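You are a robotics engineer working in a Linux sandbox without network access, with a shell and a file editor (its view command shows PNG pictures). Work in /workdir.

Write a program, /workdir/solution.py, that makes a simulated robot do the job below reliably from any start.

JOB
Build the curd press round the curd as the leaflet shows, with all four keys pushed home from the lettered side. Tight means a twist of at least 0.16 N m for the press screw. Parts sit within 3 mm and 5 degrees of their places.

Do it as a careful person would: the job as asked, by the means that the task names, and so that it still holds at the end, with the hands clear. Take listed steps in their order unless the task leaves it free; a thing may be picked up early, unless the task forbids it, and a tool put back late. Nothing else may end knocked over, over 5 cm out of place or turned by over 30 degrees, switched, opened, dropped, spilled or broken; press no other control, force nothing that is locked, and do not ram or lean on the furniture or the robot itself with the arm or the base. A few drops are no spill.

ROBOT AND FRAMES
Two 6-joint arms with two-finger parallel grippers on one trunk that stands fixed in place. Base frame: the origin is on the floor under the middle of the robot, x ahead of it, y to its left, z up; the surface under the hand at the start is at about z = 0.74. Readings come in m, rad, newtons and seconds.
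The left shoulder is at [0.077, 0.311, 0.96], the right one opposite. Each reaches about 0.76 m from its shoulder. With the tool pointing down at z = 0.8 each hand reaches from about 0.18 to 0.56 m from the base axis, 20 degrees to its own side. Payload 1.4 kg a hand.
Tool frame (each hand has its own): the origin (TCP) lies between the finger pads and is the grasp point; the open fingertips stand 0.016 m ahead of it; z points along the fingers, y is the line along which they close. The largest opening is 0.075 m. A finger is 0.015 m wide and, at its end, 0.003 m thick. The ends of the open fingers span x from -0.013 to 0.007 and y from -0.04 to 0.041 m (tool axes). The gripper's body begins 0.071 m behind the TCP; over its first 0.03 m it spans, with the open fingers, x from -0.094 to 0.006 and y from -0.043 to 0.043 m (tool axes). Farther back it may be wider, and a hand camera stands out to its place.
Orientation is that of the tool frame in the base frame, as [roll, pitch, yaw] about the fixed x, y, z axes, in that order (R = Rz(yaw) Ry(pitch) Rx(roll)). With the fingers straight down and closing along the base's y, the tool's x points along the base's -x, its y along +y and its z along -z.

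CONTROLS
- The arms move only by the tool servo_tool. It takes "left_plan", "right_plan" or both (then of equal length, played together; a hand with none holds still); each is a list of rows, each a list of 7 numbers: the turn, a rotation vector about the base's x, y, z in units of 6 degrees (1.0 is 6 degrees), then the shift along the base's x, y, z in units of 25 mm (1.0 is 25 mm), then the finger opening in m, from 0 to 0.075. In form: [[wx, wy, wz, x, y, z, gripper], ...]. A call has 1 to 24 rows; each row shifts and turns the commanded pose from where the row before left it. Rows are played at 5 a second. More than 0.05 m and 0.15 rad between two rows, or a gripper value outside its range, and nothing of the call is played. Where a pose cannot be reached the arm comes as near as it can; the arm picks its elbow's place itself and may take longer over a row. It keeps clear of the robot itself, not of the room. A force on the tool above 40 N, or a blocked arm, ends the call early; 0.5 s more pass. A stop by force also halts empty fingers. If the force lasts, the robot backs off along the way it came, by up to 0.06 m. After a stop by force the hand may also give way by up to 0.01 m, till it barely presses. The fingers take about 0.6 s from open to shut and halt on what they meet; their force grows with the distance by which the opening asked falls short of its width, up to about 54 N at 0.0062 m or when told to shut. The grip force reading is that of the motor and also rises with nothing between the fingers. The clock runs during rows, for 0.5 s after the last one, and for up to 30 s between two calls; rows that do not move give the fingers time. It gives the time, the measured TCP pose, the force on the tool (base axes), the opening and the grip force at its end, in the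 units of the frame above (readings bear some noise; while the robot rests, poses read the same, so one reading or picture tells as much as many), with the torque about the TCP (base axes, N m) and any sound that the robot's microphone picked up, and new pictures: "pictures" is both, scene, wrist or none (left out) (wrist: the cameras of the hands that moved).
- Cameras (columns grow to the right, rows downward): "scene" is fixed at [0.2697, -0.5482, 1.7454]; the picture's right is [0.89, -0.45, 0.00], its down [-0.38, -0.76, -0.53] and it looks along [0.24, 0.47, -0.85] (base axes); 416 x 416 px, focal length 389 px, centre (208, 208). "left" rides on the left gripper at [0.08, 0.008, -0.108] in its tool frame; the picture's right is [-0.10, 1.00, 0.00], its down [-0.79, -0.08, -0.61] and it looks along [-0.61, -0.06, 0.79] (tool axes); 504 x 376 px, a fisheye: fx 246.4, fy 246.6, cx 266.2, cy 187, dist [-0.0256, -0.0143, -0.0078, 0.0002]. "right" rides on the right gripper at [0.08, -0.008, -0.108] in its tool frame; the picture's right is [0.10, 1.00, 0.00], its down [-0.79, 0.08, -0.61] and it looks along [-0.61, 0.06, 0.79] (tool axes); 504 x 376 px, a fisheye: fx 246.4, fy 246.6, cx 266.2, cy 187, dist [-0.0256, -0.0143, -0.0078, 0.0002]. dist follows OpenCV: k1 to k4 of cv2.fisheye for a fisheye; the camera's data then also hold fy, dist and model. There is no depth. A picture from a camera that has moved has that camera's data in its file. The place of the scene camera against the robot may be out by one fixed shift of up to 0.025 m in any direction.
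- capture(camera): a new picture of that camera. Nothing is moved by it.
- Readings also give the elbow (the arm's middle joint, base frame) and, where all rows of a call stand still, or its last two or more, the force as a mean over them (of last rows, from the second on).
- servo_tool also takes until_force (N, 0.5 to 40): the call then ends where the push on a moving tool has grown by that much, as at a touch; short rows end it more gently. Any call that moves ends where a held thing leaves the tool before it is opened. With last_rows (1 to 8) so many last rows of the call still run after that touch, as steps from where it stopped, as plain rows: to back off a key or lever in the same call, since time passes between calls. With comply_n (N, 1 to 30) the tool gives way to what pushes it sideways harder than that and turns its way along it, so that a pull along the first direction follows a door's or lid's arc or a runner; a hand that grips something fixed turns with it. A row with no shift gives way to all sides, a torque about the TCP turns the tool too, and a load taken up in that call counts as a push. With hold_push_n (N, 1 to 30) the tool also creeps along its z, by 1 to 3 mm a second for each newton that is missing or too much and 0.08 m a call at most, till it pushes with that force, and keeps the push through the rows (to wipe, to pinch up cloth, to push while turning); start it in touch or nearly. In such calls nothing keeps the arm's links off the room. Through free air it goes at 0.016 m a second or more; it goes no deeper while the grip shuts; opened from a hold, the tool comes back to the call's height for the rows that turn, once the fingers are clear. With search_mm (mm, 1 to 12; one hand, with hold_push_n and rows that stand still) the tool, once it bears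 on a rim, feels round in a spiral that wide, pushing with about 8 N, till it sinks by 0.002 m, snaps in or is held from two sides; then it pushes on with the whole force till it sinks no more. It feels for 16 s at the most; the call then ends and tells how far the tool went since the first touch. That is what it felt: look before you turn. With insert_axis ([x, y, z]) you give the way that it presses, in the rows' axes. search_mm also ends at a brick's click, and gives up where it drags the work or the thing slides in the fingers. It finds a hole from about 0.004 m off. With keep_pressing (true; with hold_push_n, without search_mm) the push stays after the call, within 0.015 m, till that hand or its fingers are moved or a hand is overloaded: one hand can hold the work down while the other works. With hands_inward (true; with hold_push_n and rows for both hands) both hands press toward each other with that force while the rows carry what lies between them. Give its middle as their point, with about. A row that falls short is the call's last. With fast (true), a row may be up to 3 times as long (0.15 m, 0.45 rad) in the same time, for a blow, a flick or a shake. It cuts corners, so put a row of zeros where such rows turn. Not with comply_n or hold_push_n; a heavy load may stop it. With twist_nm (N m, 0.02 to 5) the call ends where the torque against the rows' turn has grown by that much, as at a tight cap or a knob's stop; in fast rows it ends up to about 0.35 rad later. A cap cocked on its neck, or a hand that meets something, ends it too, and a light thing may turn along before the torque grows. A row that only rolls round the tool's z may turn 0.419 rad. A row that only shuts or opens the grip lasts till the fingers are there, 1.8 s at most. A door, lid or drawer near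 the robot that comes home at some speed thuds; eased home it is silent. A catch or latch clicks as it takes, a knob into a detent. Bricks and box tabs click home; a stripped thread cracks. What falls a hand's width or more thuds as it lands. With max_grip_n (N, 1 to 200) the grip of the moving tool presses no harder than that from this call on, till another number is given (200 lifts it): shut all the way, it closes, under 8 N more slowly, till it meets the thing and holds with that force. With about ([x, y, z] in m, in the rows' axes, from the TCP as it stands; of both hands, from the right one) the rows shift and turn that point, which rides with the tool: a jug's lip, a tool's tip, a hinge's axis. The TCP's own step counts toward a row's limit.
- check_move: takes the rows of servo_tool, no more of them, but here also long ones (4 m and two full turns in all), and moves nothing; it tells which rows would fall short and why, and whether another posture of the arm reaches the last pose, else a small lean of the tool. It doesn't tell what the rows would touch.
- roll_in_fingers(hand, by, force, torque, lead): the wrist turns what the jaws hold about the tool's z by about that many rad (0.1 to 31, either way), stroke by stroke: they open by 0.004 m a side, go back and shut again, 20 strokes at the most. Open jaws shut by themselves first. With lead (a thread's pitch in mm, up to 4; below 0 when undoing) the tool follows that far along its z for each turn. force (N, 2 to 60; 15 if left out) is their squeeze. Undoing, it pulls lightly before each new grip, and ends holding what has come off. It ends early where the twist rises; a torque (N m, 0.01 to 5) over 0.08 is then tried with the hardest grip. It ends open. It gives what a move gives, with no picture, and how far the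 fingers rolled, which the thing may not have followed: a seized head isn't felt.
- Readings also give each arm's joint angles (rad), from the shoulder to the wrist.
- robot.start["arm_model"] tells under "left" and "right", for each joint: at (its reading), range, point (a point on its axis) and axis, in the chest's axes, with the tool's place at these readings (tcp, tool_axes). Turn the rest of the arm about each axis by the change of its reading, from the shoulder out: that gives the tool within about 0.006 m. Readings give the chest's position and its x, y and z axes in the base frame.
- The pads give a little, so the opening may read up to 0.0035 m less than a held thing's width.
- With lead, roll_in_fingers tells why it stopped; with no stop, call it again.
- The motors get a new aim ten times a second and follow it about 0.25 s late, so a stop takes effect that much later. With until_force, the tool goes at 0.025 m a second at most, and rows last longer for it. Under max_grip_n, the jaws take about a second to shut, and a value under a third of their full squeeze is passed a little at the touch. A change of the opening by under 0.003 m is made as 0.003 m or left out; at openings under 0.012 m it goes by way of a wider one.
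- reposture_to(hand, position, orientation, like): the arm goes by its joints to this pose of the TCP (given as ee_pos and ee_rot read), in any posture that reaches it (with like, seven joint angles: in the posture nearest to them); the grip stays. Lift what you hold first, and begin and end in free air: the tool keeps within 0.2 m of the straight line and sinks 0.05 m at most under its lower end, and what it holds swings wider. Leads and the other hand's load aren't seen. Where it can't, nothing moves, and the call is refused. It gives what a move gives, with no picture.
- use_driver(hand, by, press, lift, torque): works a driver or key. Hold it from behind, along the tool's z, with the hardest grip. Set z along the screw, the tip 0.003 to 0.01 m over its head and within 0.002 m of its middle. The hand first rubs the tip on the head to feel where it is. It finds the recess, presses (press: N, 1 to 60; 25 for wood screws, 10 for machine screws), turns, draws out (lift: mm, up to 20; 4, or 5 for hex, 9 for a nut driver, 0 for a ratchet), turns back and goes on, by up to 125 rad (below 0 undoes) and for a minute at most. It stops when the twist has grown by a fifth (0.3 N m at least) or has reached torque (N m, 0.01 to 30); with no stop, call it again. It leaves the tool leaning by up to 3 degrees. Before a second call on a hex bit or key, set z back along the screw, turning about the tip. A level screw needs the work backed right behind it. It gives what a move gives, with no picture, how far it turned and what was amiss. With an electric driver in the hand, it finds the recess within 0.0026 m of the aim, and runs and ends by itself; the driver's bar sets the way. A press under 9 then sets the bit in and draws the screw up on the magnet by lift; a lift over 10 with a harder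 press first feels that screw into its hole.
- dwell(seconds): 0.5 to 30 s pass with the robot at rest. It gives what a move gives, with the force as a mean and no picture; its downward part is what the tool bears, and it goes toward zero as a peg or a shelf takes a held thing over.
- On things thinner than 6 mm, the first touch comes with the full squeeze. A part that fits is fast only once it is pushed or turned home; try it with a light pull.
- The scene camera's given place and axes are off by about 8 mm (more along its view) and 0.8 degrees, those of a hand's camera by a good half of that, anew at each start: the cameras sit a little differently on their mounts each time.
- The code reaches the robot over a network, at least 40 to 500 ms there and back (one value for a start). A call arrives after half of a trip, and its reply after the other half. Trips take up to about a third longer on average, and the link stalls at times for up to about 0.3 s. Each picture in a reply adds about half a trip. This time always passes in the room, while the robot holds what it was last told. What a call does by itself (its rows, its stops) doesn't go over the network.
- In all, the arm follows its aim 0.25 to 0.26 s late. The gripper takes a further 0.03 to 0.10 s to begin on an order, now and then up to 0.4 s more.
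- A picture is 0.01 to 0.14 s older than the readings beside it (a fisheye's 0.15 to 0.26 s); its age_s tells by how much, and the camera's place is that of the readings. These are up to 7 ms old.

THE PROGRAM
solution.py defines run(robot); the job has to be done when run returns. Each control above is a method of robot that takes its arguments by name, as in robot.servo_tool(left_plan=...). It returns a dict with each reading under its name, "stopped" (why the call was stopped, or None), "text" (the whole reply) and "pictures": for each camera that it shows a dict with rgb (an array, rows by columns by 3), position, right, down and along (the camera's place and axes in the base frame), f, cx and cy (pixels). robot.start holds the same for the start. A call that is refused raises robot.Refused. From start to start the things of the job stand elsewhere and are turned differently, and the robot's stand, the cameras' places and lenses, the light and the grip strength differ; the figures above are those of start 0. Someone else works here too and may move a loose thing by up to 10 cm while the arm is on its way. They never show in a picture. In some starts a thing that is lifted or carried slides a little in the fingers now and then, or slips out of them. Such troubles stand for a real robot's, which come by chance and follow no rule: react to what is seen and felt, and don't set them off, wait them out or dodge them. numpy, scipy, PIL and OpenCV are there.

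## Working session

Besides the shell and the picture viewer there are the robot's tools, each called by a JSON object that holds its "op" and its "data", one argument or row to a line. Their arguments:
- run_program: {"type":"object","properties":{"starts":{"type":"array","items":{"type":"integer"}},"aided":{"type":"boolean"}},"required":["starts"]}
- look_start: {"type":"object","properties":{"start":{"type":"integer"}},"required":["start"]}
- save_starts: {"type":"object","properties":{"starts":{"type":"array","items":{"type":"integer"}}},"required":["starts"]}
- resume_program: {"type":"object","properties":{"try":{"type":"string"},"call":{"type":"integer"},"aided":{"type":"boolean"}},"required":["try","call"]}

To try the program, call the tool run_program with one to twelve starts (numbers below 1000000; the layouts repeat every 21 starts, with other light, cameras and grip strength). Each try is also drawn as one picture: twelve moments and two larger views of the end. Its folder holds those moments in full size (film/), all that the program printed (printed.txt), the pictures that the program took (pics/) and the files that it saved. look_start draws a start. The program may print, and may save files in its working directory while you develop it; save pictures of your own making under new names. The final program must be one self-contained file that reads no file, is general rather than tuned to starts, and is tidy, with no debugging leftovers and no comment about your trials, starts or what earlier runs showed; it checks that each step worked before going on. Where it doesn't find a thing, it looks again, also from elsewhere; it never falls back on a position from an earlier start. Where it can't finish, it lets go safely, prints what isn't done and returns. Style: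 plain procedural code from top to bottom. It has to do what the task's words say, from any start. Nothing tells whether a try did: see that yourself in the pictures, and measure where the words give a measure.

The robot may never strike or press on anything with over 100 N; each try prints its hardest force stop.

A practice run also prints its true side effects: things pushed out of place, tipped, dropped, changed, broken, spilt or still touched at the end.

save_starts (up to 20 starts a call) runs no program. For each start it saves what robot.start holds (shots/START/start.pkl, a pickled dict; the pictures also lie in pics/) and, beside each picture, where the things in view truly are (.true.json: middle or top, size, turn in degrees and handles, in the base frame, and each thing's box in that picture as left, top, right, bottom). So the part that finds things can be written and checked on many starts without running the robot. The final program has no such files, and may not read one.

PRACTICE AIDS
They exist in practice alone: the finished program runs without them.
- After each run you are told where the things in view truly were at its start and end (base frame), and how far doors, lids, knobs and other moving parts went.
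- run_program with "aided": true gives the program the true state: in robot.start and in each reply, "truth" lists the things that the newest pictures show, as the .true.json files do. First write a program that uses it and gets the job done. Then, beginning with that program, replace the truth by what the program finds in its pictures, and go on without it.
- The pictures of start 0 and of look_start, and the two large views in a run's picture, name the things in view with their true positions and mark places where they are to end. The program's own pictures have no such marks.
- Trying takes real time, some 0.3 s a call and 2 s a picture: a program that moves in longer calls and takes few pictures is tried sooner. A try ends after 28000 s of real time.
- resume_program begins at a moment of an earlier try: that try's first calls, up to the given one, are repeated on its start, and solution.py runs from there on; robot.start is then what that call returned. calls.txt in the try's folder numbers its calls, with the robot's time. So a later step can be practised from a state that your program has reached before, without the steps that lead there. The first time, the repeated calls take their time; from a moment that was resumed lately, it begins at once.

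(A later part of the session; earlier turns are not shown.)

{"op": "run_program", "data": {
  "starts": [73,74,75,76,77,78,79,80,81,82,83,84],
  "aided": false
}}

```text
start 73: the program ran to its end; ended at 1413 s after 797 calls; force stops 0; side effects: none; picture: runs/029_start73/film.png
truly, at the start (base frame, m): press base middle [0.501, -0.039, 0.762], turned -15.0 degrees; drain plate middle [0.437, 0.379, 0.755], turned -74.0 degrees; curd block middle [0.328, 0.368, 0.767], turned -95.0 degrees; grooved board middle [0.59, 0.35, 0.787], turned -90.0 degrees; end board middle [0.59, 0.195, 0.781], turned -90.0 degrees; press upright middle [0.534, -0.295, 0.763], turned 96.0 degrees; grooved board middle [0.535, 0.35, 0.787], turned -90.0 degrees; end board middle [0.535, 0.195, 0.781], turned -90.0 degrees; press upright middle [0.482, -0.292, 0.763], turned 96.0 degrees; long key middle [0.411, -0.21, 0.758], turned -93.0 degrees; long key middle [0.409, -0.26, 0.758], turned -93.0 degrees; short key middle [0.383, -0.308, 0.758], turned -93.0 degrees; short key middle [0.381, -0.358, 0.758], turned -93.0 degrees; press follower middle [0.645, 0.149, 0.761], turned 95.0 degrees; thrust pad middle [0.394, 0.174, 0.759], turned -148.0 degrees; press beam middle [0.589, -0.334, 0.761], turned -93.0 degrees
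truly, at the end (base frame, m): press base middle [0.416, 0.002, 0.762], turned -9.0 degrees; grooved board middle [0.422, 0.04, 0.81], turned 171.0 degrees; end board middle [0.367, 0.011, 0.816], turned -98.0 degrees; press upright middle [0.318, 0.018, 0.841], turned -9.0 degrees; grooved board middle [0.411, -0.035, 0.81], turned -9.0 degrees; end board middle [0.466, -0.005, 0.816], turned -99.0 degrees; press upright middle [0.515, -0.014, 0.841], turned -9.0 degrees; long key middle [0.313, -0.014, 0.766], turned -9.0 degrees; long key middle [0.51, -0.046, 0.766], turned -9.0 degrees; short key middle [0.316, 0.007, 0.911], turned -9.0 degrees; short key middle [0.514, -0.024, 0.911], turned -9.0 degrees; press follower middle [0.416, 0.002, 0.848], turned 171.0 degrees; thrust pad middle [0.416, 0.002, 0.866], turned -157.0 degrees; press beam middle [0.417, 0.002, 0.896], turned -9.0 degrees; press screw middle [0.417, 0.002, 0.909], turned 172.0 degrees; frame parts board middle [0.478, -0.329, 0.755], turned -93.0 degrees
Trying again: the follower is not where it was
Trying again: the screw is not where it was

start 74: the program ran to its end; ended at 1329 s after 826 calls; force stops 0; side effects: none; picture: runs/029_start74/film.png
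truly, at the start (base frame, m): press base middle [0.433, -0.081, 0.762], turned -164.0 degrees; drain plate middle [0.468, 0.32, 0.755], turned -90.0 degrees; curd block middle [0.346, 0.393, 0.768], turned 107.0 degrees; grooved board middle [0.59, 0.3, 0.787], turned -90.0 degrees; end board middle [0.59, 0.145, 0.781], turned -90.0 degrees; press upright middle [0.536, -0.36, 0.763], turned 86.0 degrees; grooved board middle [0.535, 0.3, 0.787], turned -90.0 degrees; end board middle [0.535, 0.145, 0.781], turned -90.0 degrees; press upright middle [0.486, -0.347, 0.763], turned 86.0 degrees; long key middle [0.432, -0.253, 0.758], turned -104.0 degrees; long key middle [0.42, -0.301, 0.758], turned -104.0 degrees; short key middle [0.385, -0.344, 0.758], turned -104.0 degrees; short key middle [0.373, -0.392, 0.758], turned -104.0 degrees; press follower middle [0.468, 0.195, 0.765], turned -90.0 degrees; thrust pad middle [0.641, 0.271, 0.749], turned 92.0 degrees; press beam middle [0.582, -0.409, 0.761], turned -104.0 degrees
truly, at the end (base frame, m): press base middle [0.418, -0.012, 0.762], turned -16.0 degrees; curd block middle [0.418, -0.014, 0.813], turned -16.0 degrees; grooved board middle [0.428, 0.024, 0.81], turned 164.0 degrees; end board middle [0.37, 0.002, 0.816], turned -106.0 degrees; press upright middle [0.322, 0.015, 0.841], turned -16.0 degrees; grooved board middle [0.408, -0.048, 0.81], turned -16.0 degrees; end board middle [0.466, -0.025, 0.816], turned -106.0 degrees; press upright middle [0.514, -0.04, 0.841], turned -16.0 degrees; long key middle [0.313, -0.016, 0.766], turned -16.0 degrees; long key middle [0.506, -0.071, 0.766], turned -16.0 degrees; short key middle [0.319, 0.005, 0.911], turned -16.0 degrees; short key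 middle [0.511, -0.05, 0.911], turned -16.0 degrees; press follower middle [0.417, -0.011, 0.848], turned 164.0 degrees; thrust pad middle [0.418, -0.01, 0.866], turned 129.0 degrees; press beam middle [0.418, -0.012, 0.896], turned 164.0 degrees; press screw middle [0.418, -0.012, 0.909], turned 29.0 degrees
Trying again: the base is not where it was
Trying again: the curd lies otherwise than was thought
Trying again: the beam slipped out of the fingers

start 75: the program ran to its end; ended at 1528 s after 951 calls; force stops 0; side effects: none; picture: runs/029_start75/film.png
truly, at the start (base frame, m): press base middle [0.523, 0.059, 0.762], turned -165.0 degrees; drain plate middle [0.408, 0.432, 0.755], turned -96.0 degrees; curd block middle [0.281, 0.44, 0.77], turned 13.0 degrees; grooved board middle [0.528, 0.399, 0.787], turned -96.0 degrees; end board middle [0.511, 0.245, 0.781], turned -96.0 degrees; press upright middle [0.478, -0.256, 0.763], turned 109.0 degrees; grooved board middle [0.473, 0.405, 0.787], turned -96.0 degrees; end board middle [0.457, 0.251, 0.781], turned -96.0 degrees; press upright middle [0.426, -0.258, 0.763], turned 109.0 degrees; long key middle [0.348, -0.182, 0.758], turned -88.0 degrees; long key middle [0.35, -0.232, 0.758], turned -88.0 degrees; short key middle [0.329, -0.283, 0.758], turned -88.0 degrees; short key middle [0.331, -0.333, 0.758], turned -88.0 degrees; press follower middle [0.311, 0.333, 0.765], turned -117.0 degrees; thrust pad middle [0.566, 0.193, 0.749], turned 85.0 degrees; press beam middle [0.536, -0.29, 0.761], turned -88.0 degrees
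truly, at the end (base frame, m): press base middle [0.422, 0.002, 0.762], turned -15.0 degrees; grooved board middle [0.431, 0.039, 0.81], turned 165.0 degrees; end board middle [0.373, 0.016, 0.816], turned 75.0 degrees; press upright middle [0.325, 0.028, 0.841], turned -15.0 degrees; grooved board middle [0.412, -0.034, 0.81], turned -15.0 degrees; end board middle [0.47, -0.01, 0.816], turned 75.0 degrees; press upright middle [0.519, -0.024, 0.841], turned -15.0 degrees; long key middle [0.317, -0.003, 0.766], turned -15.0 degrees; long key middle [0.51, -0.055, 0.766], turned -15.0 degrees; short key middle [0.516, -0.035, 0.911], turned -15.0 degrees; short key middle [0.323, 0.018, 0.911], turned -15.0 degrees; press follower middle [0.423, 0.003, 0.848], turned -15.0 degrees; thrust pad middle [0.423, 0.003, 0.866], turned -7.0 degrees; press beam middle [0.422, 0.002, 0.896], turned 165.0 degrees; press screw middle [0.422, 0.002, 0.909], turned 165.0 degrees; mould parts board middle [0.411, 0.346, 0.752], turned -96.0 degrees
Trying again: the other arm is in the way of the left one

start 76: the program ran to its end; ended at 1825 s after 833 calls; force stops 0; side effects: none; picture: runs/029_start76/film.png
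truly, at the start (base frame, m): press base middle [0.522, 0.031, 0.762], turned 103.0 degrees; drain plate middle [0.418, 0.42, 0.755], turned -90.0 degrees; curd block middle [0.319, 0.465, 0.77], turned -104.0 degrees; grooved board middle [0.54, 0.4, 0.787], turned -90.0 degrees; end board middle [0.54, 0.245, 0.781], turned -90.0 degrees; press upright middle [0.485, -0.239, 0.763], turned 104.0 degrees; grooved board middle [0.485, 0.4, 0.787], turned -90.0 degrees; end board middle [0.485, 0.245, 0.781], turned -90.0 degrees; press upright middle [0.433, -0.239, 0.763], turned 104.0 degrees; long key middle [0.358, -0.16, 0.758], turned -90.0 degrees; long key middle [0.358, -0.21, 0.758], turned -90.0 degrees; short key middle [0.335, -0.26, 0.758], turned -90.0 degrees; short key middle [0.335, -0.31, 0.758], turned -90.0 degrees; press follower middle [0.411, 0.272, 0.765], turned 127.0 degrees; thrust pad middle [0.328, 0.211, 0.759], turned -152.0 degrees; press beam middle [0.542, -0.275, 0.761], turned -90.0 degrees
truly, at the end (base frame, m): press base middle [0.419, 0.004, 0.762], turned -15.0 degrees; curd block middle [0.419, 0.003, 0.813], turned 165.0 degrees; grooved board middle [0.428, 0.041, 0.81], turned 165.0 degrees; end board middle [0.37, 0.017, 0.816], turned -104.0 degrees; press upright middle [0.322, 0.028, 0.841], turned -15.0 degrees; grooved board middle [0.409, -0.033, 0.81], turned -14.0 degrees; end board middle [0.467, -0.008, 0.816], turned -104.0 degrees; press upright middle [0.515, -0.022, 0.841], turned -15.0 degrees; long key middle [0.314, -0.003, 0.766], turned -15.0 degrees; long key middle [0.507, -0.053, 0.766], turned -15.0 degrees; short key middle [0.32, 0.019, 0.911], turned -15.0 degrees; short key middle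 [0.513, -0.032, 0.911], turned -14.0 degrees; press follower middle [0.418, 0.005, 0.848], turned 165.0 degrees; thrust pad middle [0.419, 0.006, 0.866], turned 15.0 degrees; press beam middle [0.419, 0.004, 0.896], turned 165.0 degrees; press screw middle [0.419, 0.004, 0.909], turned 121.0 degrees

start 77: the program ran to its end; ended at 1399 s after 810 calls; force stops 0; side effects: none; picture: runs/029_start77/film.png
truly, at the start (base frame, m): press base middle [0.476, 0.005, 0.762], turned 168.0 degrees; drain plate middle [0.446, 0.417, 0.755], turned -77.0 degrees; curd block middle [0.361, 0.459, 0.77], turned -87.0 degrees; grooved board middle [0.576, 0.413, 0.787], turned -86.0 degrees; end board middle [0.587, 0.258, 0.781], turned -86.0 degrees; press upright middle [0.535, -0.239, 0.763], turned 98.0 degrees; grooved board middle [0.521, 0.409, 0.787], turned -86.0 degrees; end board middle [0.532, 0.254, 0.781], turned -86.0 degrees; press upright middle [0.483, -0.239, 0.763], turned 98.0 degrees; long key middle [0.408, -0.16, 0.758], turned -90.0 degrees; long key middle [0.408, -0.21, 0.758], turned -90.0 degrees; short key middle [0.385, -0.26, 0.758], turned -90.0 degrees; short key middle [0.385, -0.31, 0.758], turned -90.0 degrees; press follower middle [0.439, 0.288, 0.765], turned 75.0 degrees; press beam middle [0.624, -0.373, 0.76], turned 95.0 degrees; press screw middle [0.361, -0.388, 0.762], turned 24.0 degrees
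truly, at the end (base frame, m): press base middle [0.42, 0.005, 0.762], turned -15.0 degrees; curd block middle [0.422, 0.003, 0.813], turned 165.0 degrees; grooved board middle [0.429, 0.041, 0.81], turned 165.0 degrees; end board middle [0.371, 0.018, 0.816], turned -104.0 degrees; press upright middle [0.323, 0.029, 0.841], turned -15.0 degrees; grooved board middle [0.41, -0.031, 0.81], turned -15.0 degrees; end board middle [0.468, -0.007, 0.816], turned -104.0 degrees; press upright middle [0.517, -0.02, 0.841], turned -15.0 degrees; long key middle [0.315, -0.001, 0.766], turned -14.0 degrees; long key middle [0.508, -0.052, 0.766], turned -15.0 degrees; short key middle [0.32, 0.018, 0.911], turned -13.0 degrees; short key middle [0.514, -0.03, 0.911], turned -14.0 degrees; press follower middle [0.419, 0.006, 0.848], turned -14.0 degrees; thrust pad middle [0.419, 0.005, 0.866], turned -68.0 degrees; press beam middle [0.42, 0.005, 0.896], turned 166.0 degrees; press screw middle [0.42, 0.005, 0.909], turned 165.0 degrees
Trying again: the other arm is in the way of the left one

start 78: the program ran to its end; ended at 1320 s after 824 calls; force stops 0; side effects: none; picture: runs/029_start78/film.png
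truly, at the start (base frame, m): press base middle [0.509, -0.06, 0.762], turned 6.0 degrees; drain plate middle [0.462, 0.383, 0.755], turned -88.0 degrees; curd block middle [0.357, 0.401, 0.77], turned -85.0 degrees; grooved board middle [0.584, 0.367, 0.787], turned -88.0 degrees; end board middle [0.59, 0.212, 0.781], turned -88.0 degrees; press upright middle [0.522, -0.3, 0.763], turned 111.0 degrees; grooved board middle [0.53, 0.365, 0.787], turned -88.0 degrees; end board middle [0.535, 0.21, 0.781], turned -88.0 degrees; press upright middle [0.471, -0.309, 0.763], turned 111.0 degrees; long key middle [0.384, -0.243, 0.758], turned -80.0 degrees; long key middle [0.392, -0.293, 0.758], turned -80.0 degrees; short key middle [0.378, -0.346, 0.758], turned -80.0 degrees; short key middle [0.386, -0.395, 0.758], turned -80.0 degrees; press follower middle [0.463, 0.217, 0.765], turned -43.0 degrees; thrust pad middle [0.384, 0.297, 0.759], turned -106.0 degrees; press beam middle [0.584, -0.326, 0.761], turned -80.0 degrees
truly, at the end (base frame, m): press base middle [0.418, 0.01, 0.762], turned -14.0 degrees; curd block middle [0.42, 0.008, 0.813], turned 166.0 degrees; grooved board middle [0.427, 0.047, 0.81], turned 166.0 degrees; end board middle [0.369, 0.022, 0.816], turned -103.0 degrees; press upright middle [0.321, 0.033, 0.841], turned -14.0 degrees; grooved board middle [0.409, -0.027, 0.81], turned -14.0 degrees; end board middle [0.467, -0.001, 0.816], turned -104.0 degrees; press upright middle [0.515, -0.013, 0.841], turned -14.0 degrees; long key middle [0.313, 0.001, 0.766], turned -13.0 degrees; long key middle [0.508, -0.045, 0.766], turned -13.0 degrees; short key middle [0.512, -0.024, 0.911], turned -14.0 degrees; short key middle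 [0.318, 0.023, 0.911], turned -14.0 degrees; press follower middle [0.417, 0.011, 0.848], turned -14.0 degrees; thrust pad middle [0.418, 0.012, 0.866], turned 60.0 degrees; press beam middle [0.417, 0.01, 0.896], turned -14.0 degrees; press screw middle [0.417, 0.01, 0.909], turned 122.0 degrees

start 79: the program ran to its end; ended at 1504 s after 799 calls; force stops 0; side effects: none; picture: runs/029_start79/film.png
truly, at the start (base frame, m): press base middle [0.474, -0.009, 0.762], turned -89.0 degrees; drain plate middle [0.3, 0.26, 0.755], turned 156.0 degrees; curd block middle [0.322, 0.405, 0.77], turned 74.0 degrees; grooved board middle [0.539, 0.358, 0.787], turned -89.0 degrees; end board middle [0.542, 0.203, 0.781], turned -89.0 degrees; press upright middle [0.473, -0.272, 0.763], turned 102.0 degrees; grooved board middle [0.484, 0.357, 0.787], turned -89.0 degrees; end board middle [0.487, 0.202, 0.781], turned -89.0 degrees; press upright middle [0.421, -0.273, 0.763], turned 102.0 degrees; long key middle [0.345, -0.196, 0.758], turned -89.0 degrees; long key middle [0.346, -0.246, 0.758], turned -89.0 degrees; short key middle [0.324, -0.296, 0.758], turned -89.0 degrees; short key middle [0.325, -0.346, 0.758], turned -89.0 degrees; press follower middle [0.419, 0.251, 0.765], turned -89.0 degrees; thrust pad middle [0.412, 0.172, 0.759], turned -166.0 degrees; press beam middle [0.557, -0.353, 0.761], turned -99.0 degrees
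truly, at the end (base frame, m): press base middle [0.414, -0.002, 0.762], turned -15.0 degrees; grooved board middle [0.424, 0.035, 0.81], turned 165.0 degrees; end board middle [0.366, 0.011, 0.816], turned -104.0 degrees; press upright middle [0.318, 0.023, 0.841], turned -15.0 degrees; grooved board middle [0.405, -0.038, 0.81], turned -14.0 degrees; end board middle [0.463, -0.014, 0.816], turned -104.0 degrees; press upright middle [0.511, -0.027, 0.841], turned -14.0 degrees; long key middle [0.31, -0.008, 0.766], turned -15.0 degrees; long key middle [0.503, -0.059, 0.766], turned -15.0 degrees; short key middle [0.509, -0.038, 0.911], turned -14.0 degrees; short key middle [0.315, 0.013, 0.911], turned -15.0 degrees; press follower middle [0.414, 0.0, 0.848], turned 165.0 degrees; thrust pad middle [0.414, -0.001, 0.866], turned 179.0 degrees; press beam middle [0.415, -0.002, 0.896], turned 165.0 degrees; frame parts board middle [0.419, -0.309, 0.755], turned -89.0 degrees; mould parts board middle [0.43, 0.291, 0.752], turned -89.0 degrees
Trying again: the follower is not where it was

start 80: the program ran to its end; ended at 619 s after 362 calls; force stops 0; side effects: none; picture: runs/029_start80/film.png
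truly, at the start (base frame, m): press base middle [0.497, -0.082, 0.762], turned -29.0 degrees; drain plate middle [0.453, 0.371, 0.755], turned -85.0 degrees; curd block middle [0.366, 0.359, 0.77], turned 6.0 degrees; grooved board middle [0.609, 0.3, 0.787], turned -88.0 degrees; end board middle [0.614, 0.145, 0.781], turned -88.0 degrees; press upright middle [0.54, -0.362, 0.763], turned 89.0 degrees; grooved board middle [0.554, 0.298, 0.787], turned -88.0 degrees; end board middle [0.559, 0.143, 0.781], turned -88.0 degrees; press upright middle [0.488, -0.36, 0.763], turned 89.0 degrees; long key middle [0.416, -0.279, 0.758], turned -92.0 degrees; long key middle [0.414, -0.329, 0.758], turned -92.0 degrees; short key middle [0.39, -0.378, 0.758], turned -92.0 degrees; short key middle [0.388, -0.428, 0.758], turned -92.0 degrees; press follower middle [0.49, 0.191, 0.765], turned -88.0 degrees; thrust pad middle [0.402, 0.108, 0.759], turned -8.0 degrees; press beam middle [0.536, -0.504, 0.761], turned 171.0 degrees
truly, at the end (base frame, m): press base middle [0.429, -0.012, 0.762], turned -14.0 degrees; curd block middle [0.429, -0.013, 0.813], turned -14.0 degrees; grooved board middle [0.438, 0.025, 0.81], turned 166.0 degrees; end board middle [0.614, 0.147, 0.781], turned -88.0 degrees; press upright middle [0.54, -0.362, 0.763], turned 89.0 degrees; grooved board middle [0.42, -0.048, 0.81], turned -14.0 degrees; end board middle [0.605, 0.065, 0.751], turned -127.0 degrees; press upright middle [0.488, -0.36, 0.763], turned 89.0 degrees; long key middle [0.416, -0.279, 0.758], turned -92.0 degrees; long key middle [0.414, -0.329, 0.758], turned -92.0 degrees; short key middle [0.39, -0.378, 0.758], turned -92.0 degrees; short key middle [0.388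, -0.428, 0.758], turned -92.0 degrees; press follower middle [0.489, 0.192, 0.765], turned -88.0 degrees; thrust pad middle [0.401, 0.108, 0.759], turned -7.0 degrees; press beam middle [0.536, -0.504, 0.761], turned 171.0 degrees; press screw middle [0.381, -0.531, 0.762], turned -114.0 degrees
Trying again: the end board slipped out of the fingers
Trying again: the fingers missed the end board
Trying again: the fingers missed the end board
Trying again: the end board lies otherwise than was thought
Trying again: the fingers missed the end board
Trying again: the fingers missed the end board
Trying again: the fingers missed the end board
Trying again: the fingers missed the end board
Trying again: the fingers missed the end board
Trying again: the fingers missed the end board
Trying again: the end board lies otherwise than was thought
Trying again: the fingers missed the end board
The press is not finished: the end board could not be put in its place. Not in place: end board, end board, follower, pad, long key, long key, short key, short key, upright, upright, beam, screw. The screw is not tight.

start 81: the program ran to its end; ended at 1778 s after 986 calls; force stops 0; side effects: none; picture: runs/029_start81/film.png
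truly, at the start (base frame, m): press base middle [0.516, 0.077, 0.762], turned 37.0 degrees; drain plate middle [0.507, 0.465, 0.755], turned -90.0 degrees; curd block middle [0.381, 0.36, 0.77], turned -78.0 degrees; grooved board middle [0.629, 0.445, 0.787], turned -90.0 degrees; end board middle [0.629, 0.29, 0.781], turned -90.0 degrees; press upright middle [0.58, -0.215, 0.763], turned 97.0 degrees; grooved board middle [0.574, 0.445, 0.787], turned -90.0 degrees; end board middle [0.574, 0.29, 0.781], turned -90.0 degrees; press upright middle [0.528, -0.209, 0.763], turned 97.0 degrees; long key middle [0.463, -0.122, 0.758], turned -97.0 degrees; long key middle [0.457, -0.172, 0.758], turned -97.0 degrees; short key middle [0.428, -0.219, 0.758], turned -97.0 degrees; short key middle [0.423, -0.268, 0.758], turned -97.0 degrees; press follower middle [0.48, 0.338, 0.765], turned -3.0 degrees; thrust pad middle [0.52, 0.255, 0.759], turned -10.0 degrees; press beam middle [0.632, -0.258, 0.761], turned -97.0 degrees
truly, at the end (base frame, m): press base middle [0.462, -0.001, 0.762], turned -10.0 degrees; grooved board middle [0.468, 0.036, 0.81], turned 170.0 degrees; end board middle [0.412, 0.008, 0.816], turned -100.0 degrees; press upright middle [0.363, 0.016, 0.841], turned -10.0 degrees; grooved board middle [0.455, -0.038, 0.81], turned -10.0 degrees; end board middle [0.511, -0.01, 0.816], turned -100.0 degrees; press upright middle [0.56, -0.019, 0.841], turned -10.0 degrees; long key middle [0.358, -0.016, 0.766], turned -10.0 degrees; long key middle [0.554, -0.052, 0.766], turned -10.0 degrees; short key middle [0.362, 0.006, 0.911], turned -10.0 degrees; short key middle [0.558, -0.029, 0.911], turned -10.0 degrees; press follower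 middle [0.46, -0.002, 0.848], turned -10.0 degrees; thrust pad middle [0.461, -0.001, 0.866], turned -20.0 degrees; press beam middle [0.462, -0.002, 0.896], turned -10.0 degrees; press screw middle [0.462, -0.002, 0.909], turned 126.0 degrees; mould parts board middle [0.521, 0.38, 0.752], turned -91.0 degrees
Trying again: the base slipped out of the fingers
Trying again: the fingers do not get round the beam

start 82: the program ran to its end; ended at 1033 s after 495 calls; force stops 0; side effects: cp pad is still touched; picture: runs/029_start82/film.png
truly, at the start (base frame, m): press base middle [0.441, -0.048, 0.762], turned 22.0 degrees; drain plate middle [0.423, 0.367, 0.755], turned -91.0 degrees; curd block middle [0.312, 0.438, 0.769], turned -53.0 degrees; grooved board middle [0.545, 0.346, 0.787], turned -91.0 degrees; end board middle [0.543, 0.191, 0.781], turned -91.0 degrees; press upright middle [0.482, -0.293, 0.763], turned 113.0 degrees; grooved board middle [0.49, 0.346, 0.787], turned -91.0 degrees; end board middle [0.488, 0.191, 0.781], turned -91.0 degrees; press upright middle [0.43, -0.3, 0.763], turned 113.0 degrees; long key middle [0.345, -0.232, 0.758], turned -82.0 degrees; long key middle [0.352, -0.282, 0.758], turned -82.0 degrees; short key middle [0.336, -0.335, 0.758], turned -82.0 degrees; short key middle [0.343, -0.384, 0.758], turned -82.0 degrees; press follower middle [0.413, 0.275, 0.765], turned 4.0 degrees; thrust pad middle [0.309, 0.14, 0.759], turned -77.0 degrees; press beam middle [0.543, -0.321, 0.761], turned -82.0 degrees
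truly, at the end (base frame, m): press base middle [0.42, -0.01, 0.762], turned -15.0 degrees; grooved board middle [0.431, 0.026, 0.81], turned 165.0 degrees; end board middle [0.372, 0.003, 0.816], turned -106.0 degrees; press upright middle [0.482, -0.293, 0.763], turned 113.0 degrees; grooved board middle [0.41, -0.046, 0.81], turned -15.0 degrees; end board middle [0.469, -0.024, 0.816], turned 74.0 degrees; press upright middle [0.43, -0.3, 0.763], turned 113.0 degrees; long key middle [0.345, -0.232, 0.758], turned -82.0 degrees; long key middle [0.352, -0.282, 0.758], turned -82.0 degrees; short key middle [0.336, -0.335, 0.758], turned -82.0 degrees; short key middle [0.343, -0.384, 0.758], turned -82.0 degrees; press follower middle [0.421, -0.009, 0.848], turned -15.0 degrees; thrust pad middle [0.312, 0.134, 0.762], turned -70.0 degrees; press beam middle [0.543, -0.321, 0.761], turned -82.0 degrees; press screw middle [0.459, -0.452, 0.762], turned 161.0 degrees; mould parts board middle [0.434, 0.282, 0.752], turned -91.0 degrees
Trying again: the end board slipped out of the fingers
Trying again: something lies where the pad was to be put down
Trying again: something lies where the pad was to be put down
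Trying again: something lies where the pad was to be put down
Trying again: something lies where the pad was to be put down
Trying again: something lies where the pad was to be put down
Trying again: something lies where the pad was to be put down
Trying again: something lies where the pad was to be put down
Trying again: something lies where the pad was to be put down
Trying again: something lies where the pad was to be put down
Trying again: something lies where the pad was to be put down
Trying again: something lies where the pad was to be put down
Trying again: something lies where the pad was to be put down
The press is not finished: the pad could not be put in its place. Not in place: pad, long key, long key, short key, short key, upright, upright, beam, screw. The screw is not tight.
Trying again: something lies where the pad was to be put down
Trying again: something lies where the pad was to be put down
Trying again: something lies where the pad was to be put down
Trying again: something lies where the pad was to be put down
Trying again: something lies where the pad was to be put down
Trying again: something lies where the pad was to be put down
Trying again: something lies where the pad was to be put down
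Trying again: something lies where the pad was to be put down
Trying again: something lies where the pad was to be put down
Trying again: something lies where the pad was to be put down
Trying again: something lies where the pad was to be put down
Trying again: something lies where the pad was to be put down
The left hand is not clear.

start 83: the program ran to its end; ended at 1402 s after 806 calls; force stops 0; side effects: none; picture: runs/029_start83/film.png
truly, at the start (base frame, m): press base middle [0.436, -0.067, 0.762], turned -46.0 degrees; drain plate middle [0.468, 0.32, 0.755], turned -90.0 degrees; curd block middle [0.332, 0.363, 0.769], turned 126.0 degrees; grooved board middle [0.59, 0.3, 0.787], turned -90.0 degrees; end board middle [0.59, 0.145, 0.781], turned -90.0 degrees; press upright middle [0.524, -0.345, 0.763], turned 101.0 degrees; grooved board middle [0.535, 0.3, 0.787], turned -90.0 degrees; end board middle [0.535, 0.145, 0.781], turned -90.0 degrees; press upright middle [0.472, -0.344, 0.763], turned 101.0 degrees; long key middle [0.399, -0.263, 0.758], turned -92.0 degrees; long key middle [0.398, -0.313, 0.758], turned -92.0 degrees; short key middle [0.373, -0.362, 0.758], turned -92.0 degrees; short key middle [0.372, -0.412, 0.758], turned -92.0 degrees; press follower middle [0.468, 0.195, 0.765], turned -90.0 degrees; thrust pad middle [0.352, 0.119, 0.759], turned -54.0 degrees; press beam middle [0.58, -0.383, 0.761], turned -92.0 degrees
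truly, at the end (base frame, m): press base middle [0.424, -0.012, 0.762], turned -15.0 degrees; grooved board middle [0.433, 0.024, 0.81], turned 165.0 degrees; end board middle [0.375, 0.001, 0.816], turned -104.0 degrees; press upright middle [0.327, 0.013, 0.841], turned -15.0 degrees; grooved board middle [0.415, -0.049, 0.81], turned -15.0 degrees; end board middle [0.472, -0.024, 0.816], turned -105.0 degrees; press upright middle [0.52, -0.038, 0.841], turned -15.0 degrees; long key middle [0.319, -0.018, 0.766], turned -15.0 degrees; long key middle [0.512, -0.07, 0.766], turned -15.0 degrees; short key middle [0.324, 0.003, 0.911], turned -14.0 degrees; short key middle [0.518, -0.048, 0.911], turned -15.0 degrees; press follower middle [0.423, -0.011, 0.848], turned 165.0 degrees; thrust pad middle [0.424, -0.012, 0.866], turned 110.0 degrees; press beam middle [0.424, -0.012, 0.896], turned -15.0 degrees; press screw middle [0.424, -0.012, 0.909], turned 78.0 degrees; frame parts board middle [0.468, -0.38, 0.755], turned -92.0 degrees

start 84: the program ran to its end; ended at 1360 s after 853 calls; force stops 0; side effects: none; picture: runs/029_start84/film.png
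truly, at the start (base frame, m): press base middle [0.459, -0.004, 0.762], turned -20.0 degrees; drain plate middle [0.423, 0.424, 0.755], turned -87.0 degrees; curd block middle [0.325, 0.465, 0.77], turned 42.0 degrees; grooved board middle [0.546, 0.411, 0.787], turned -87.0 degrees; end board middle [0.554, 0.256, 0.781], turned -87.0 degrees; press upright middle [0.484, -0.261, 0.763], turned 99.0 degrees; grooved board middle [0.491, 0.408, 0.787], turned -87.0 degrees; end board middle [0.5, 0.253, 0.781], turned -87.0 degrees; press upright middle [0.433, -0.254, 0.763], turned 99.0 degrees; long key middle [0.368, -0.167, 0.758], turned -97.0 degrees; long key middle [0.362, -0.217, 0.758], turned -97.0 degrees; short key middle [0.333, -0.263, 0.758], turned -97.0 degrees; short key middle [0.327, -0.313, 0.758], turned -97.0 degrees; press follower middle [0.406, 0.301, 0.765], turned -87.0 degrees; thrust pad middle [0.352, 0.25, 0.759], turned -32.0 degrees; press beam middle [0.552, -0.352, 0.761], turned 68.0 degrees
truly, at the end (base frame, m): press base middle [0.425, -0.004, 0.762], turned -16.0 degrees; grooved board middle [0.435, 0.032, 0.81], turned 164.0 degrees; end board middle [0.376, 0.01, 0.816], turned -106.0 degrees; press upright middle [0.329, 0.022, 0.841], turned -16.0 degrees; grooved board middle [0.414, -0.04, 0.81], turned -16.0 degrees; end board middle [0.473, -0.017, 0.816], turned -106.0 degrees; press upright middle [0.521, -0.031, 0.841], turned -16.0 degrees; long key middle [0.32, -0.008, 0.766], turned -16.0 degrees; long key middle [0.512, -0.062, 0.766], turned -16.0 degrees; short key middle [0.519, -0.042, 0.911], turned -15.0 degrees; press follower middle [0.425, -0.003, 0.848], turned 164.0 degrees; thrust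 pad middle [0.425, -0.003, 0.866], turned 131.0 degrees; press beam middle [0.425, -0.004, 0.896], turned -16.0 degrees; press screw middle [0.425, -0.004, 0.909], turned 118.0 degrees; mould parts board middle [0.439, 0.34, 0.752], turned -87.0 degrees; frame parts board middle [0.425, -0.29, 0.755], turned -97.0 degrees
Trying again: the upright slipped out of the fingers
```

```bash
cd /workdir; ls runs/029_start80 runs/029_start80/film; ls runs/029_start80/pics | wc -l; head -5 runs/029_start80/calls.txt
```

```text
runs/029_start80:
calls.txt
film
film.png
pics
printed.txt
solution.py

runs/029_start80/film:
00_0s.png
01_31s.png
02_55s.png
03_91s.png
04_118s.png
05_152s.png
06_195s.png
07_244s.png
08_305s.png
09_407s.png
10_505s.png
11_619s.png
278
1 1.8 s servo_tool
2 1.9 s capture
3 3.8 s servo_tool
4 3.9 s capture
5 5.7 s servo_tool
```

View /workdir/runs/029_start79/film.png

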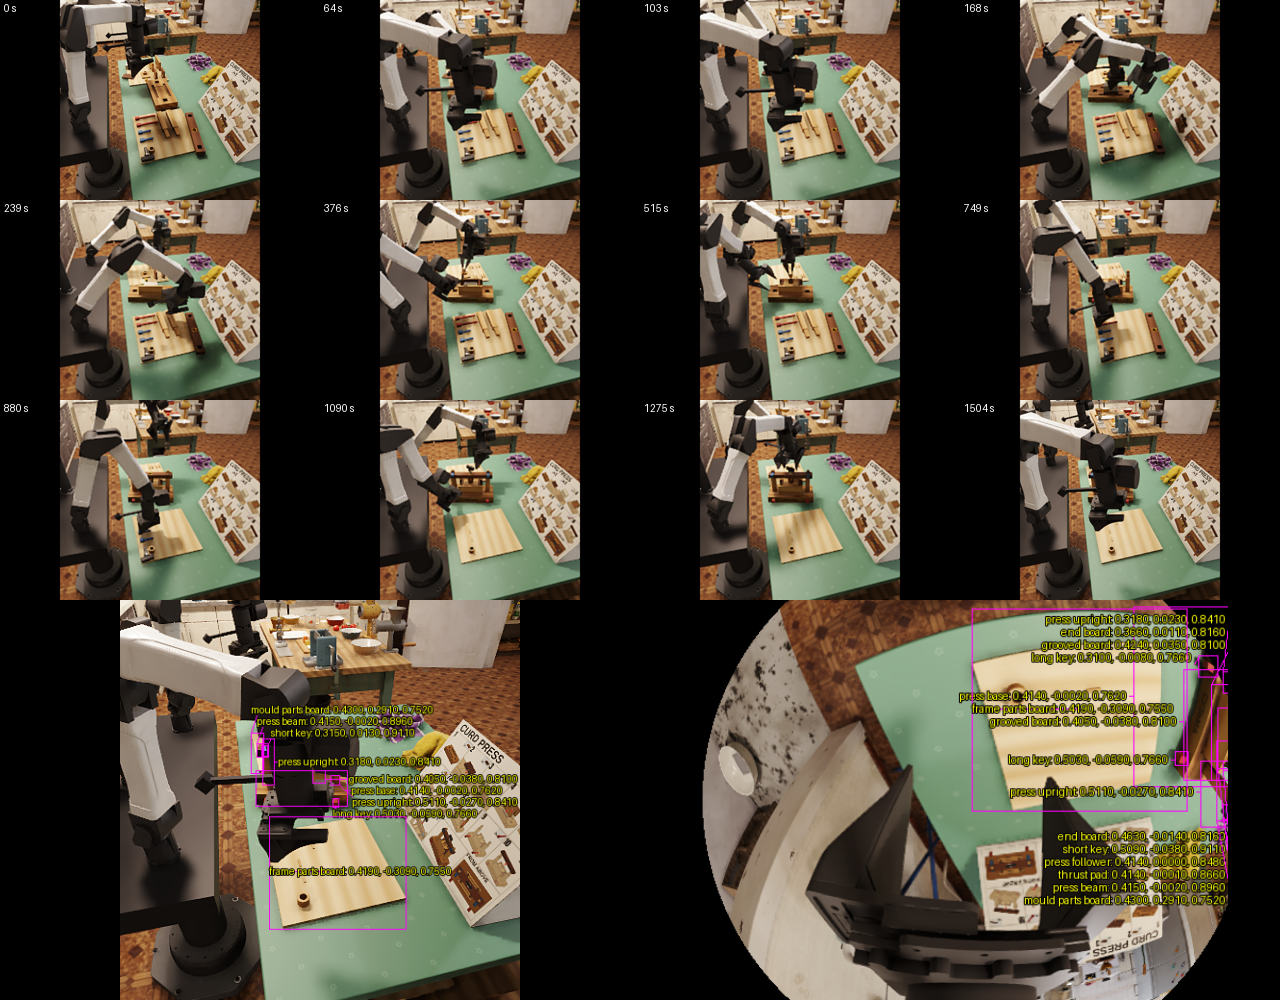

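View /workdir/runs/029_start84/film.png

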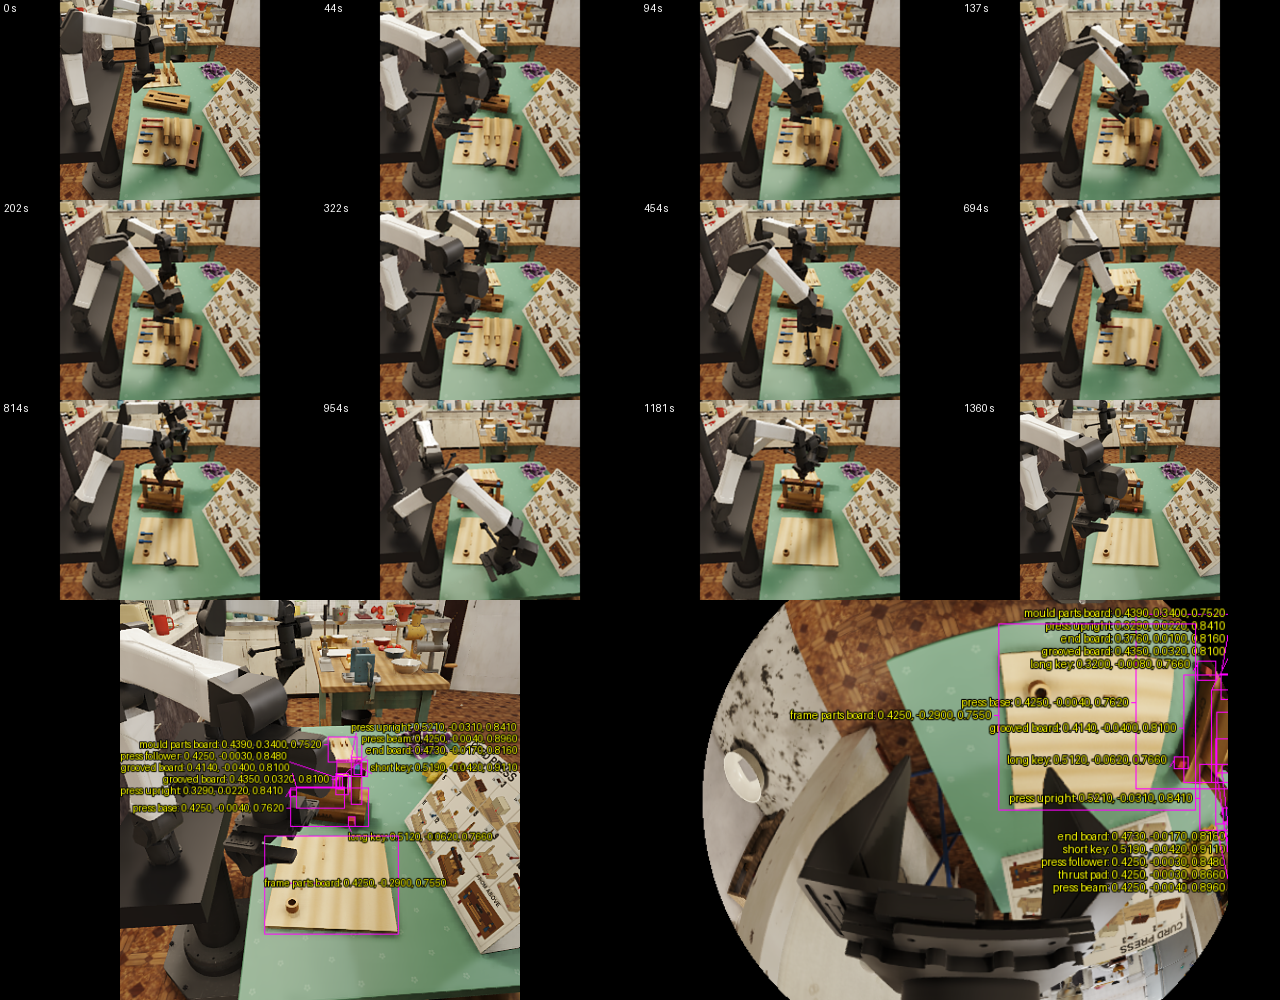

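```bash
cd /workdir; for s in 79 84; do ls runs/029_start$s/pics | grep png | tail -9 | tr '\n' ' '; echo; done; python3 - <<'E'
import cv2,glob,numpy as np
rows=[]
for s in (79,84):
    f=sorted(glob.glob(f'runs/029_start{s}/pics/*.png'))[-6:]
    ims=[cv2.imread(x) for x in f]
    for i,x in zip(ims,f): cv2.putText(i,f'{s} '+x.split('/')[-1],(5,20),0,.6,(0,255,255),2)
    rows+= [np.hstack(ims[:3]),np.hstack(ims[3:])]
cv2.imwrite('tmp/a.png',np.vstack(rows))
E
```

```text
820_right.png 842_right.png 844_right.png 847_right.png 848_left.png 853_right.png 855_left.png 857_right.png 859_right.png 
891_right.png 896_left.png 897_right.png 900_right.png 902_right.png 903_left.png 908_right.png 909_left.png 911_right.png 
```

View /workdir/tmp/a.png

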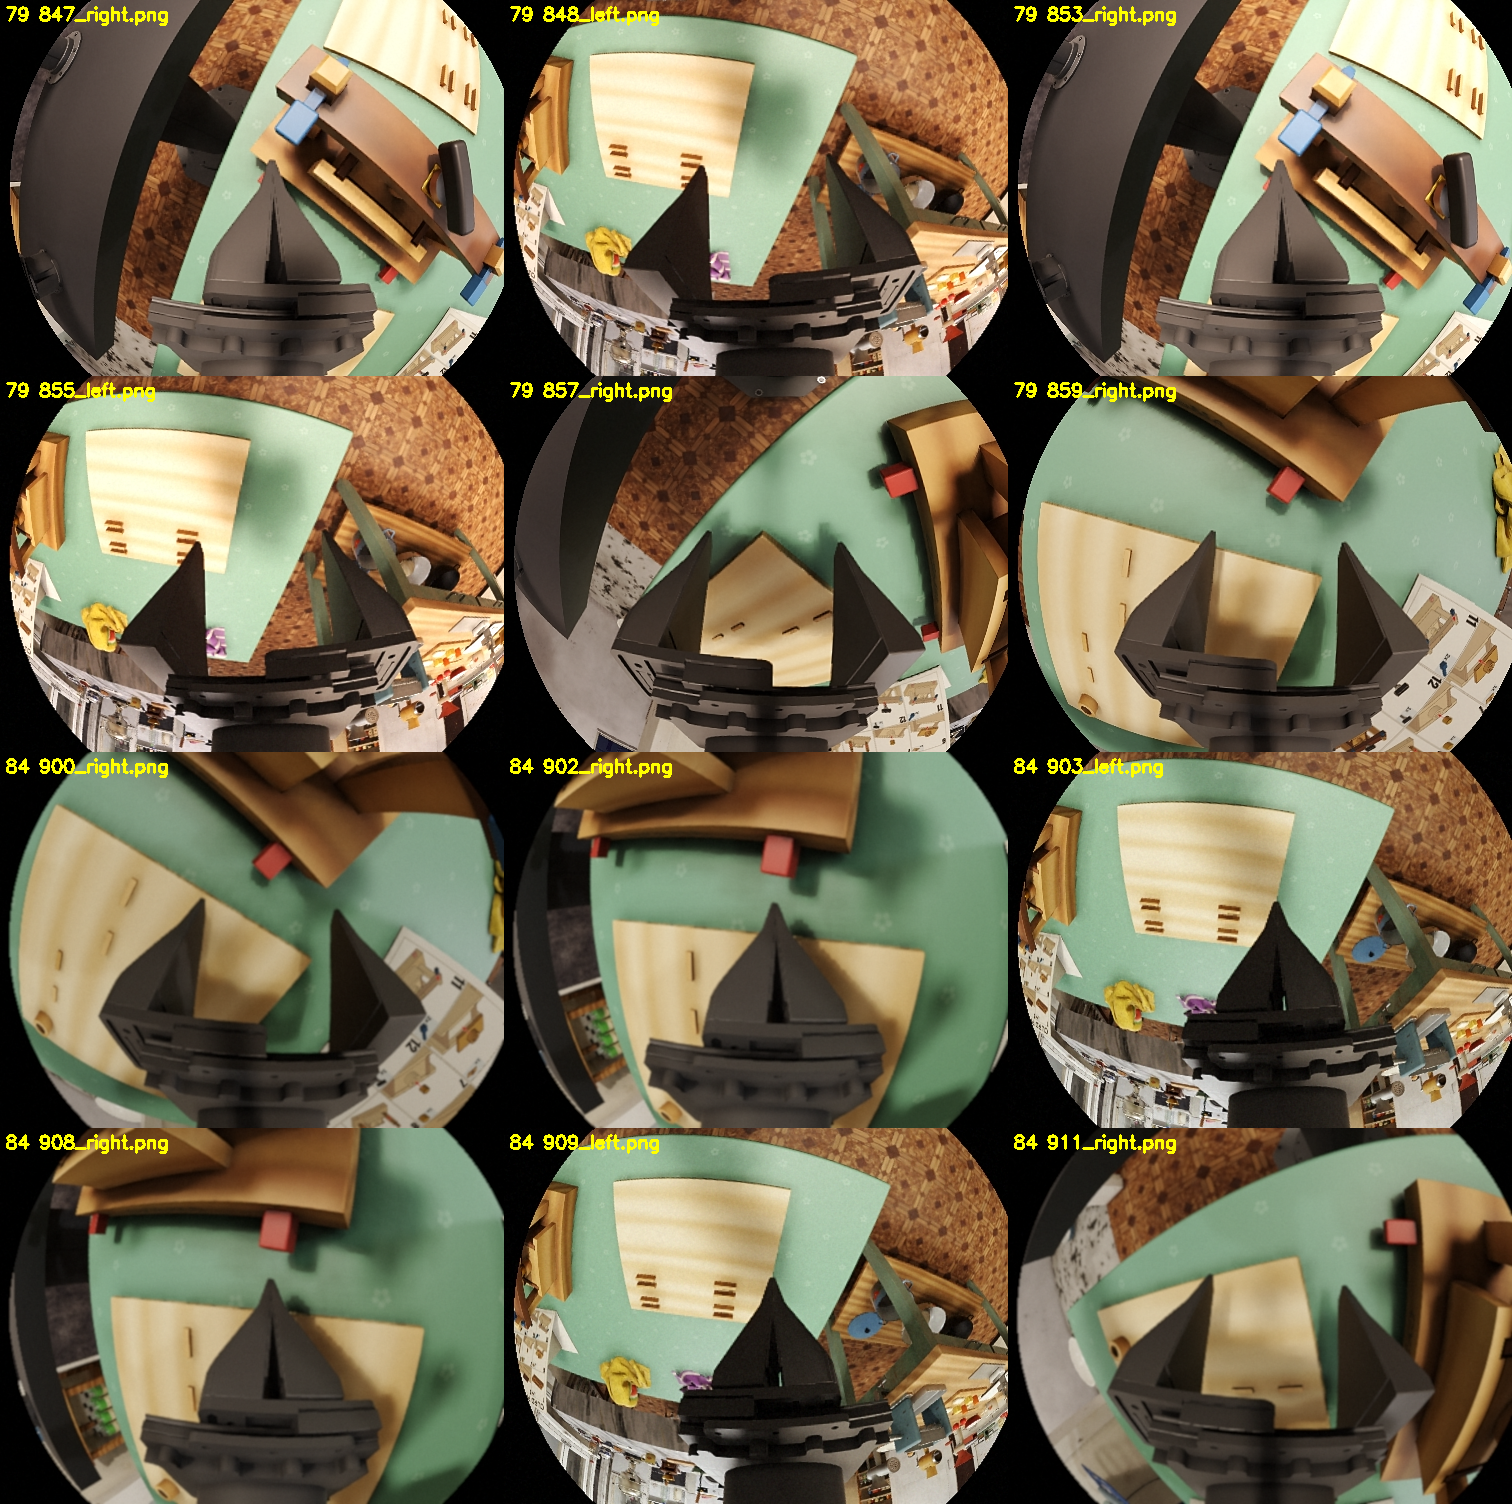

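View /workdir/runs/029_start82/film.png

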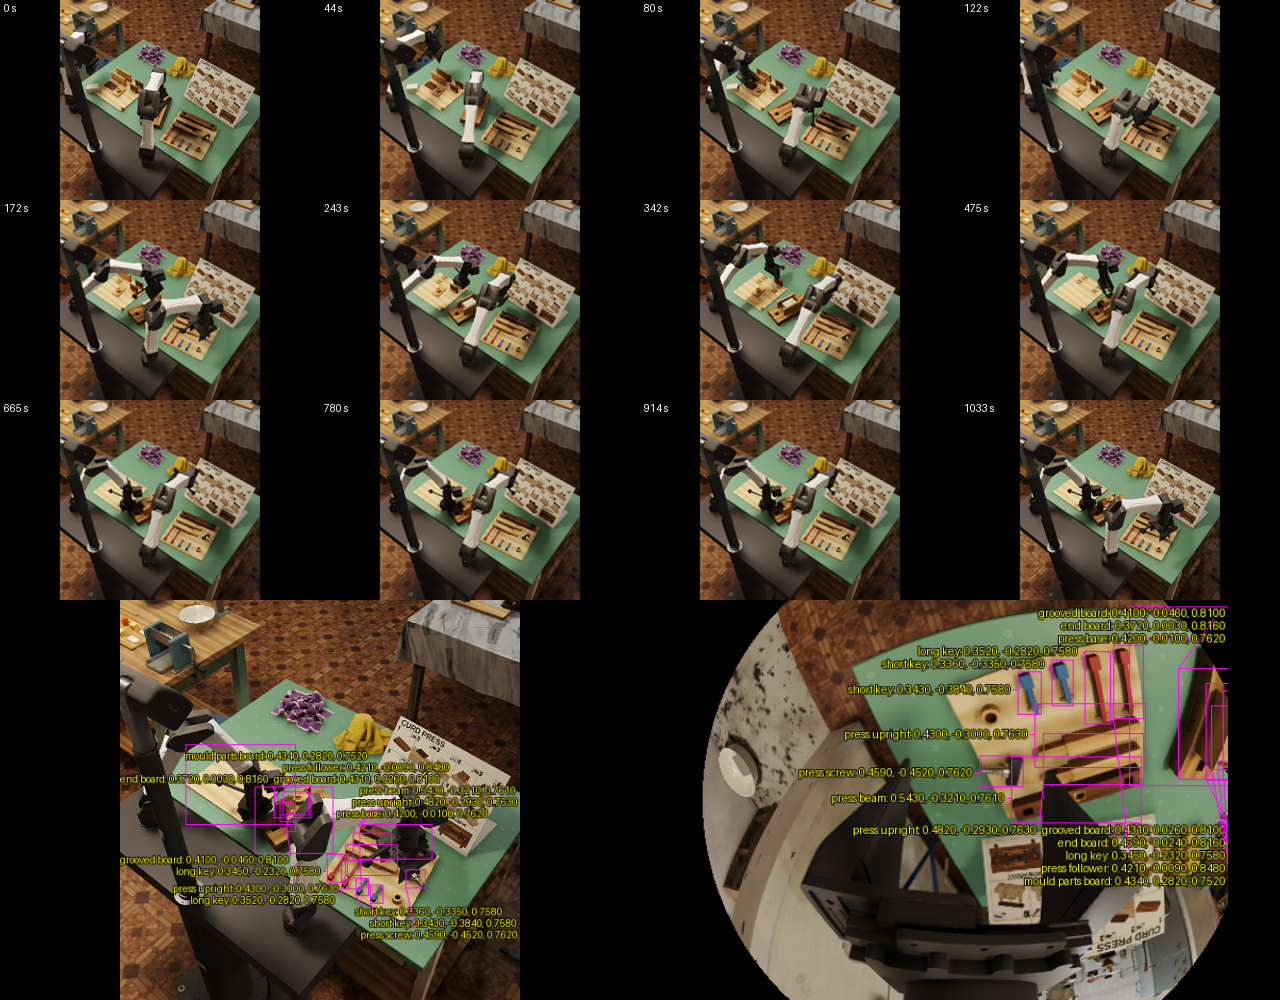

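```bash
cd /workdir; cat > dev/pics.py <<'E'
"""pics.py RUN cols name... : contact sheet of a try's own pictures -> tmp/a.png"""
import sys,cv2,glob,os,numpy as np
run,cols=sys.argv[1],int(sys.argv[2])
ims=[]
for n in sys.argv[3:]:
    f=glob.glob(f'/workdir/runs/{run}/pics/{int(n):03d}_*.png')[0]
    i=cv2.imread(f); g=float(os.environ.get('G',1)); i=(255*(i/255)**g).astype(np.uint8)
    cv2.putText(i,os.path.basename(f),(5,20),0,.6,(0,255,255),2); ims.append(i)
while len(ims)%cols: ims.append(0*ims[0])
cv2.imwrite('/workdir/tmp/a.png',np.vstack([np.hstack(ims[k:k+cols]) for k in range(0,len(ims),cols)]))
E
ls runs/029_start84/pics | grep png | tail -22 | tr '\n' ' '; echo; ls runs/029_start82/pics | grep png | tail -50 | tr '\n' ' '; echo; sed -n '300,400p' runs/029_start82/calls.txt | awk '{printf "%s:%s%s ", $1,$2,substr($4,1,1)}'; cat runs/029_start82/pics/$(ls runs/029_start82/pics | grep json | tail -1)
```

```text
812_right.png 813_left.png 820_right.png 821_left.png 841_right.png 843_right.png 847_left.png 848_right.png 860_left.png 861_right.png 885_right.png 887_right.png 890_left.png 891_right.png 896_left.png 897_right.png 900_right.png 902_right.png 903_left.png 908_right.png 909_left.png 911_right.png 
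258_left.png 259_right.png 276_left.png 277_right.png 281_left.png 282_right.png 298_left.png 299_right.png 302_left.png 303_right.png 306_left.png 307_right.png 309_left.png 311_left.png 316_left.png 321_left.png 322_right.png 324_left.png 325_right.png 330_left.png 331_right.png 334_left.png 335_right.png 338_left.png 340_left.png 345_left.png 347_left.png 356_left.png 365_left.png 374_left.png 382_left.png 391_left.png 400_left.png 409_left.png 417_left.png 426_left.png 434_left.png 443_left.png 451_left.png 460_left.png 468_left.png 477_left.png 485_left.png 493_left.png 502_left.png 510_left.png 518_left.png 527_left.png 535_left.png 543_left.png 
300:508.9s 301:509.8s 302:509.9c 303:521.3s 304:521.5c 305:523.0s 306:525.5s 307:527.2s 308:532.4s 309:534.5s 310:536.9s 311:547.6s 312:547.8c 313:549.4s 314:551.8s 315:553.5s 316:558.8s 317:560.8s 318:563.3s 319:573.8s 320:574.0c 321:575.5s 322:578.0s 323:579.7s 324:584.9s 325:587.0s 326:589.4s 327:599.2s 328:599.3c 329:600.9s 330:603.4s 331:605.0s 332:610.3s 333:612.4s 334:614.8s 335:625.6s 336:625.7c 337:627.3s 338:629.8s 339:631.4s 340:636.7s 341:638.8s 342:641.2s 343:651.7s 344:651.9c 345:653.4s 346:655.9s 347:657.6s 348:662.8s 349:664.9s 350:667.4s 351:677.2s 352:677.3c 353:679.0s 354:681.4s 355:683.1s 356:688.3s 357:690.4s 358:692.8s 359:702.6s 360:702.8c 361:704.4s 362:706.8s 363:708.5s 364:713.8s 365:715.8s 366:718.3s 367:727.7s 368:727.9c 369:729.5s 370:732.0s 371:733.6s 372:738.9s 373:740.9s 374:743.4s 375:753.8s 376:754.0c 377:755.6s 378:758.0s 379:759.7s 380:765.0s 381:767.0s 382:769.5s 383:778.6s 384:778.7c 385:780.3s 386:782.8s 387:784.4s 388:789.7s 389:791.7s 390:794.2s 391:803.6s 392:803.8c 393:805.4s 394:807.8s 395:809.5s 396:814.7s 397:816.8s 398:819.3s 399:821.1s 400:821.2c {"position": [0.2868, 0.2096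, 0.8871], "right": [0.9859, 0.1639, 0.0349], "down": [0.1096, -0.7881, 0.6058], "along": [0.1267, -0.5933, -0.7949], "f": 246.4, "cx": 266.2, "cy": 187.0, "fy": 246.6, "dist": [-0.0256, -0.0143, -0.0078, 0.0002], "model": "fisheye", "age_s": 0.184}
```

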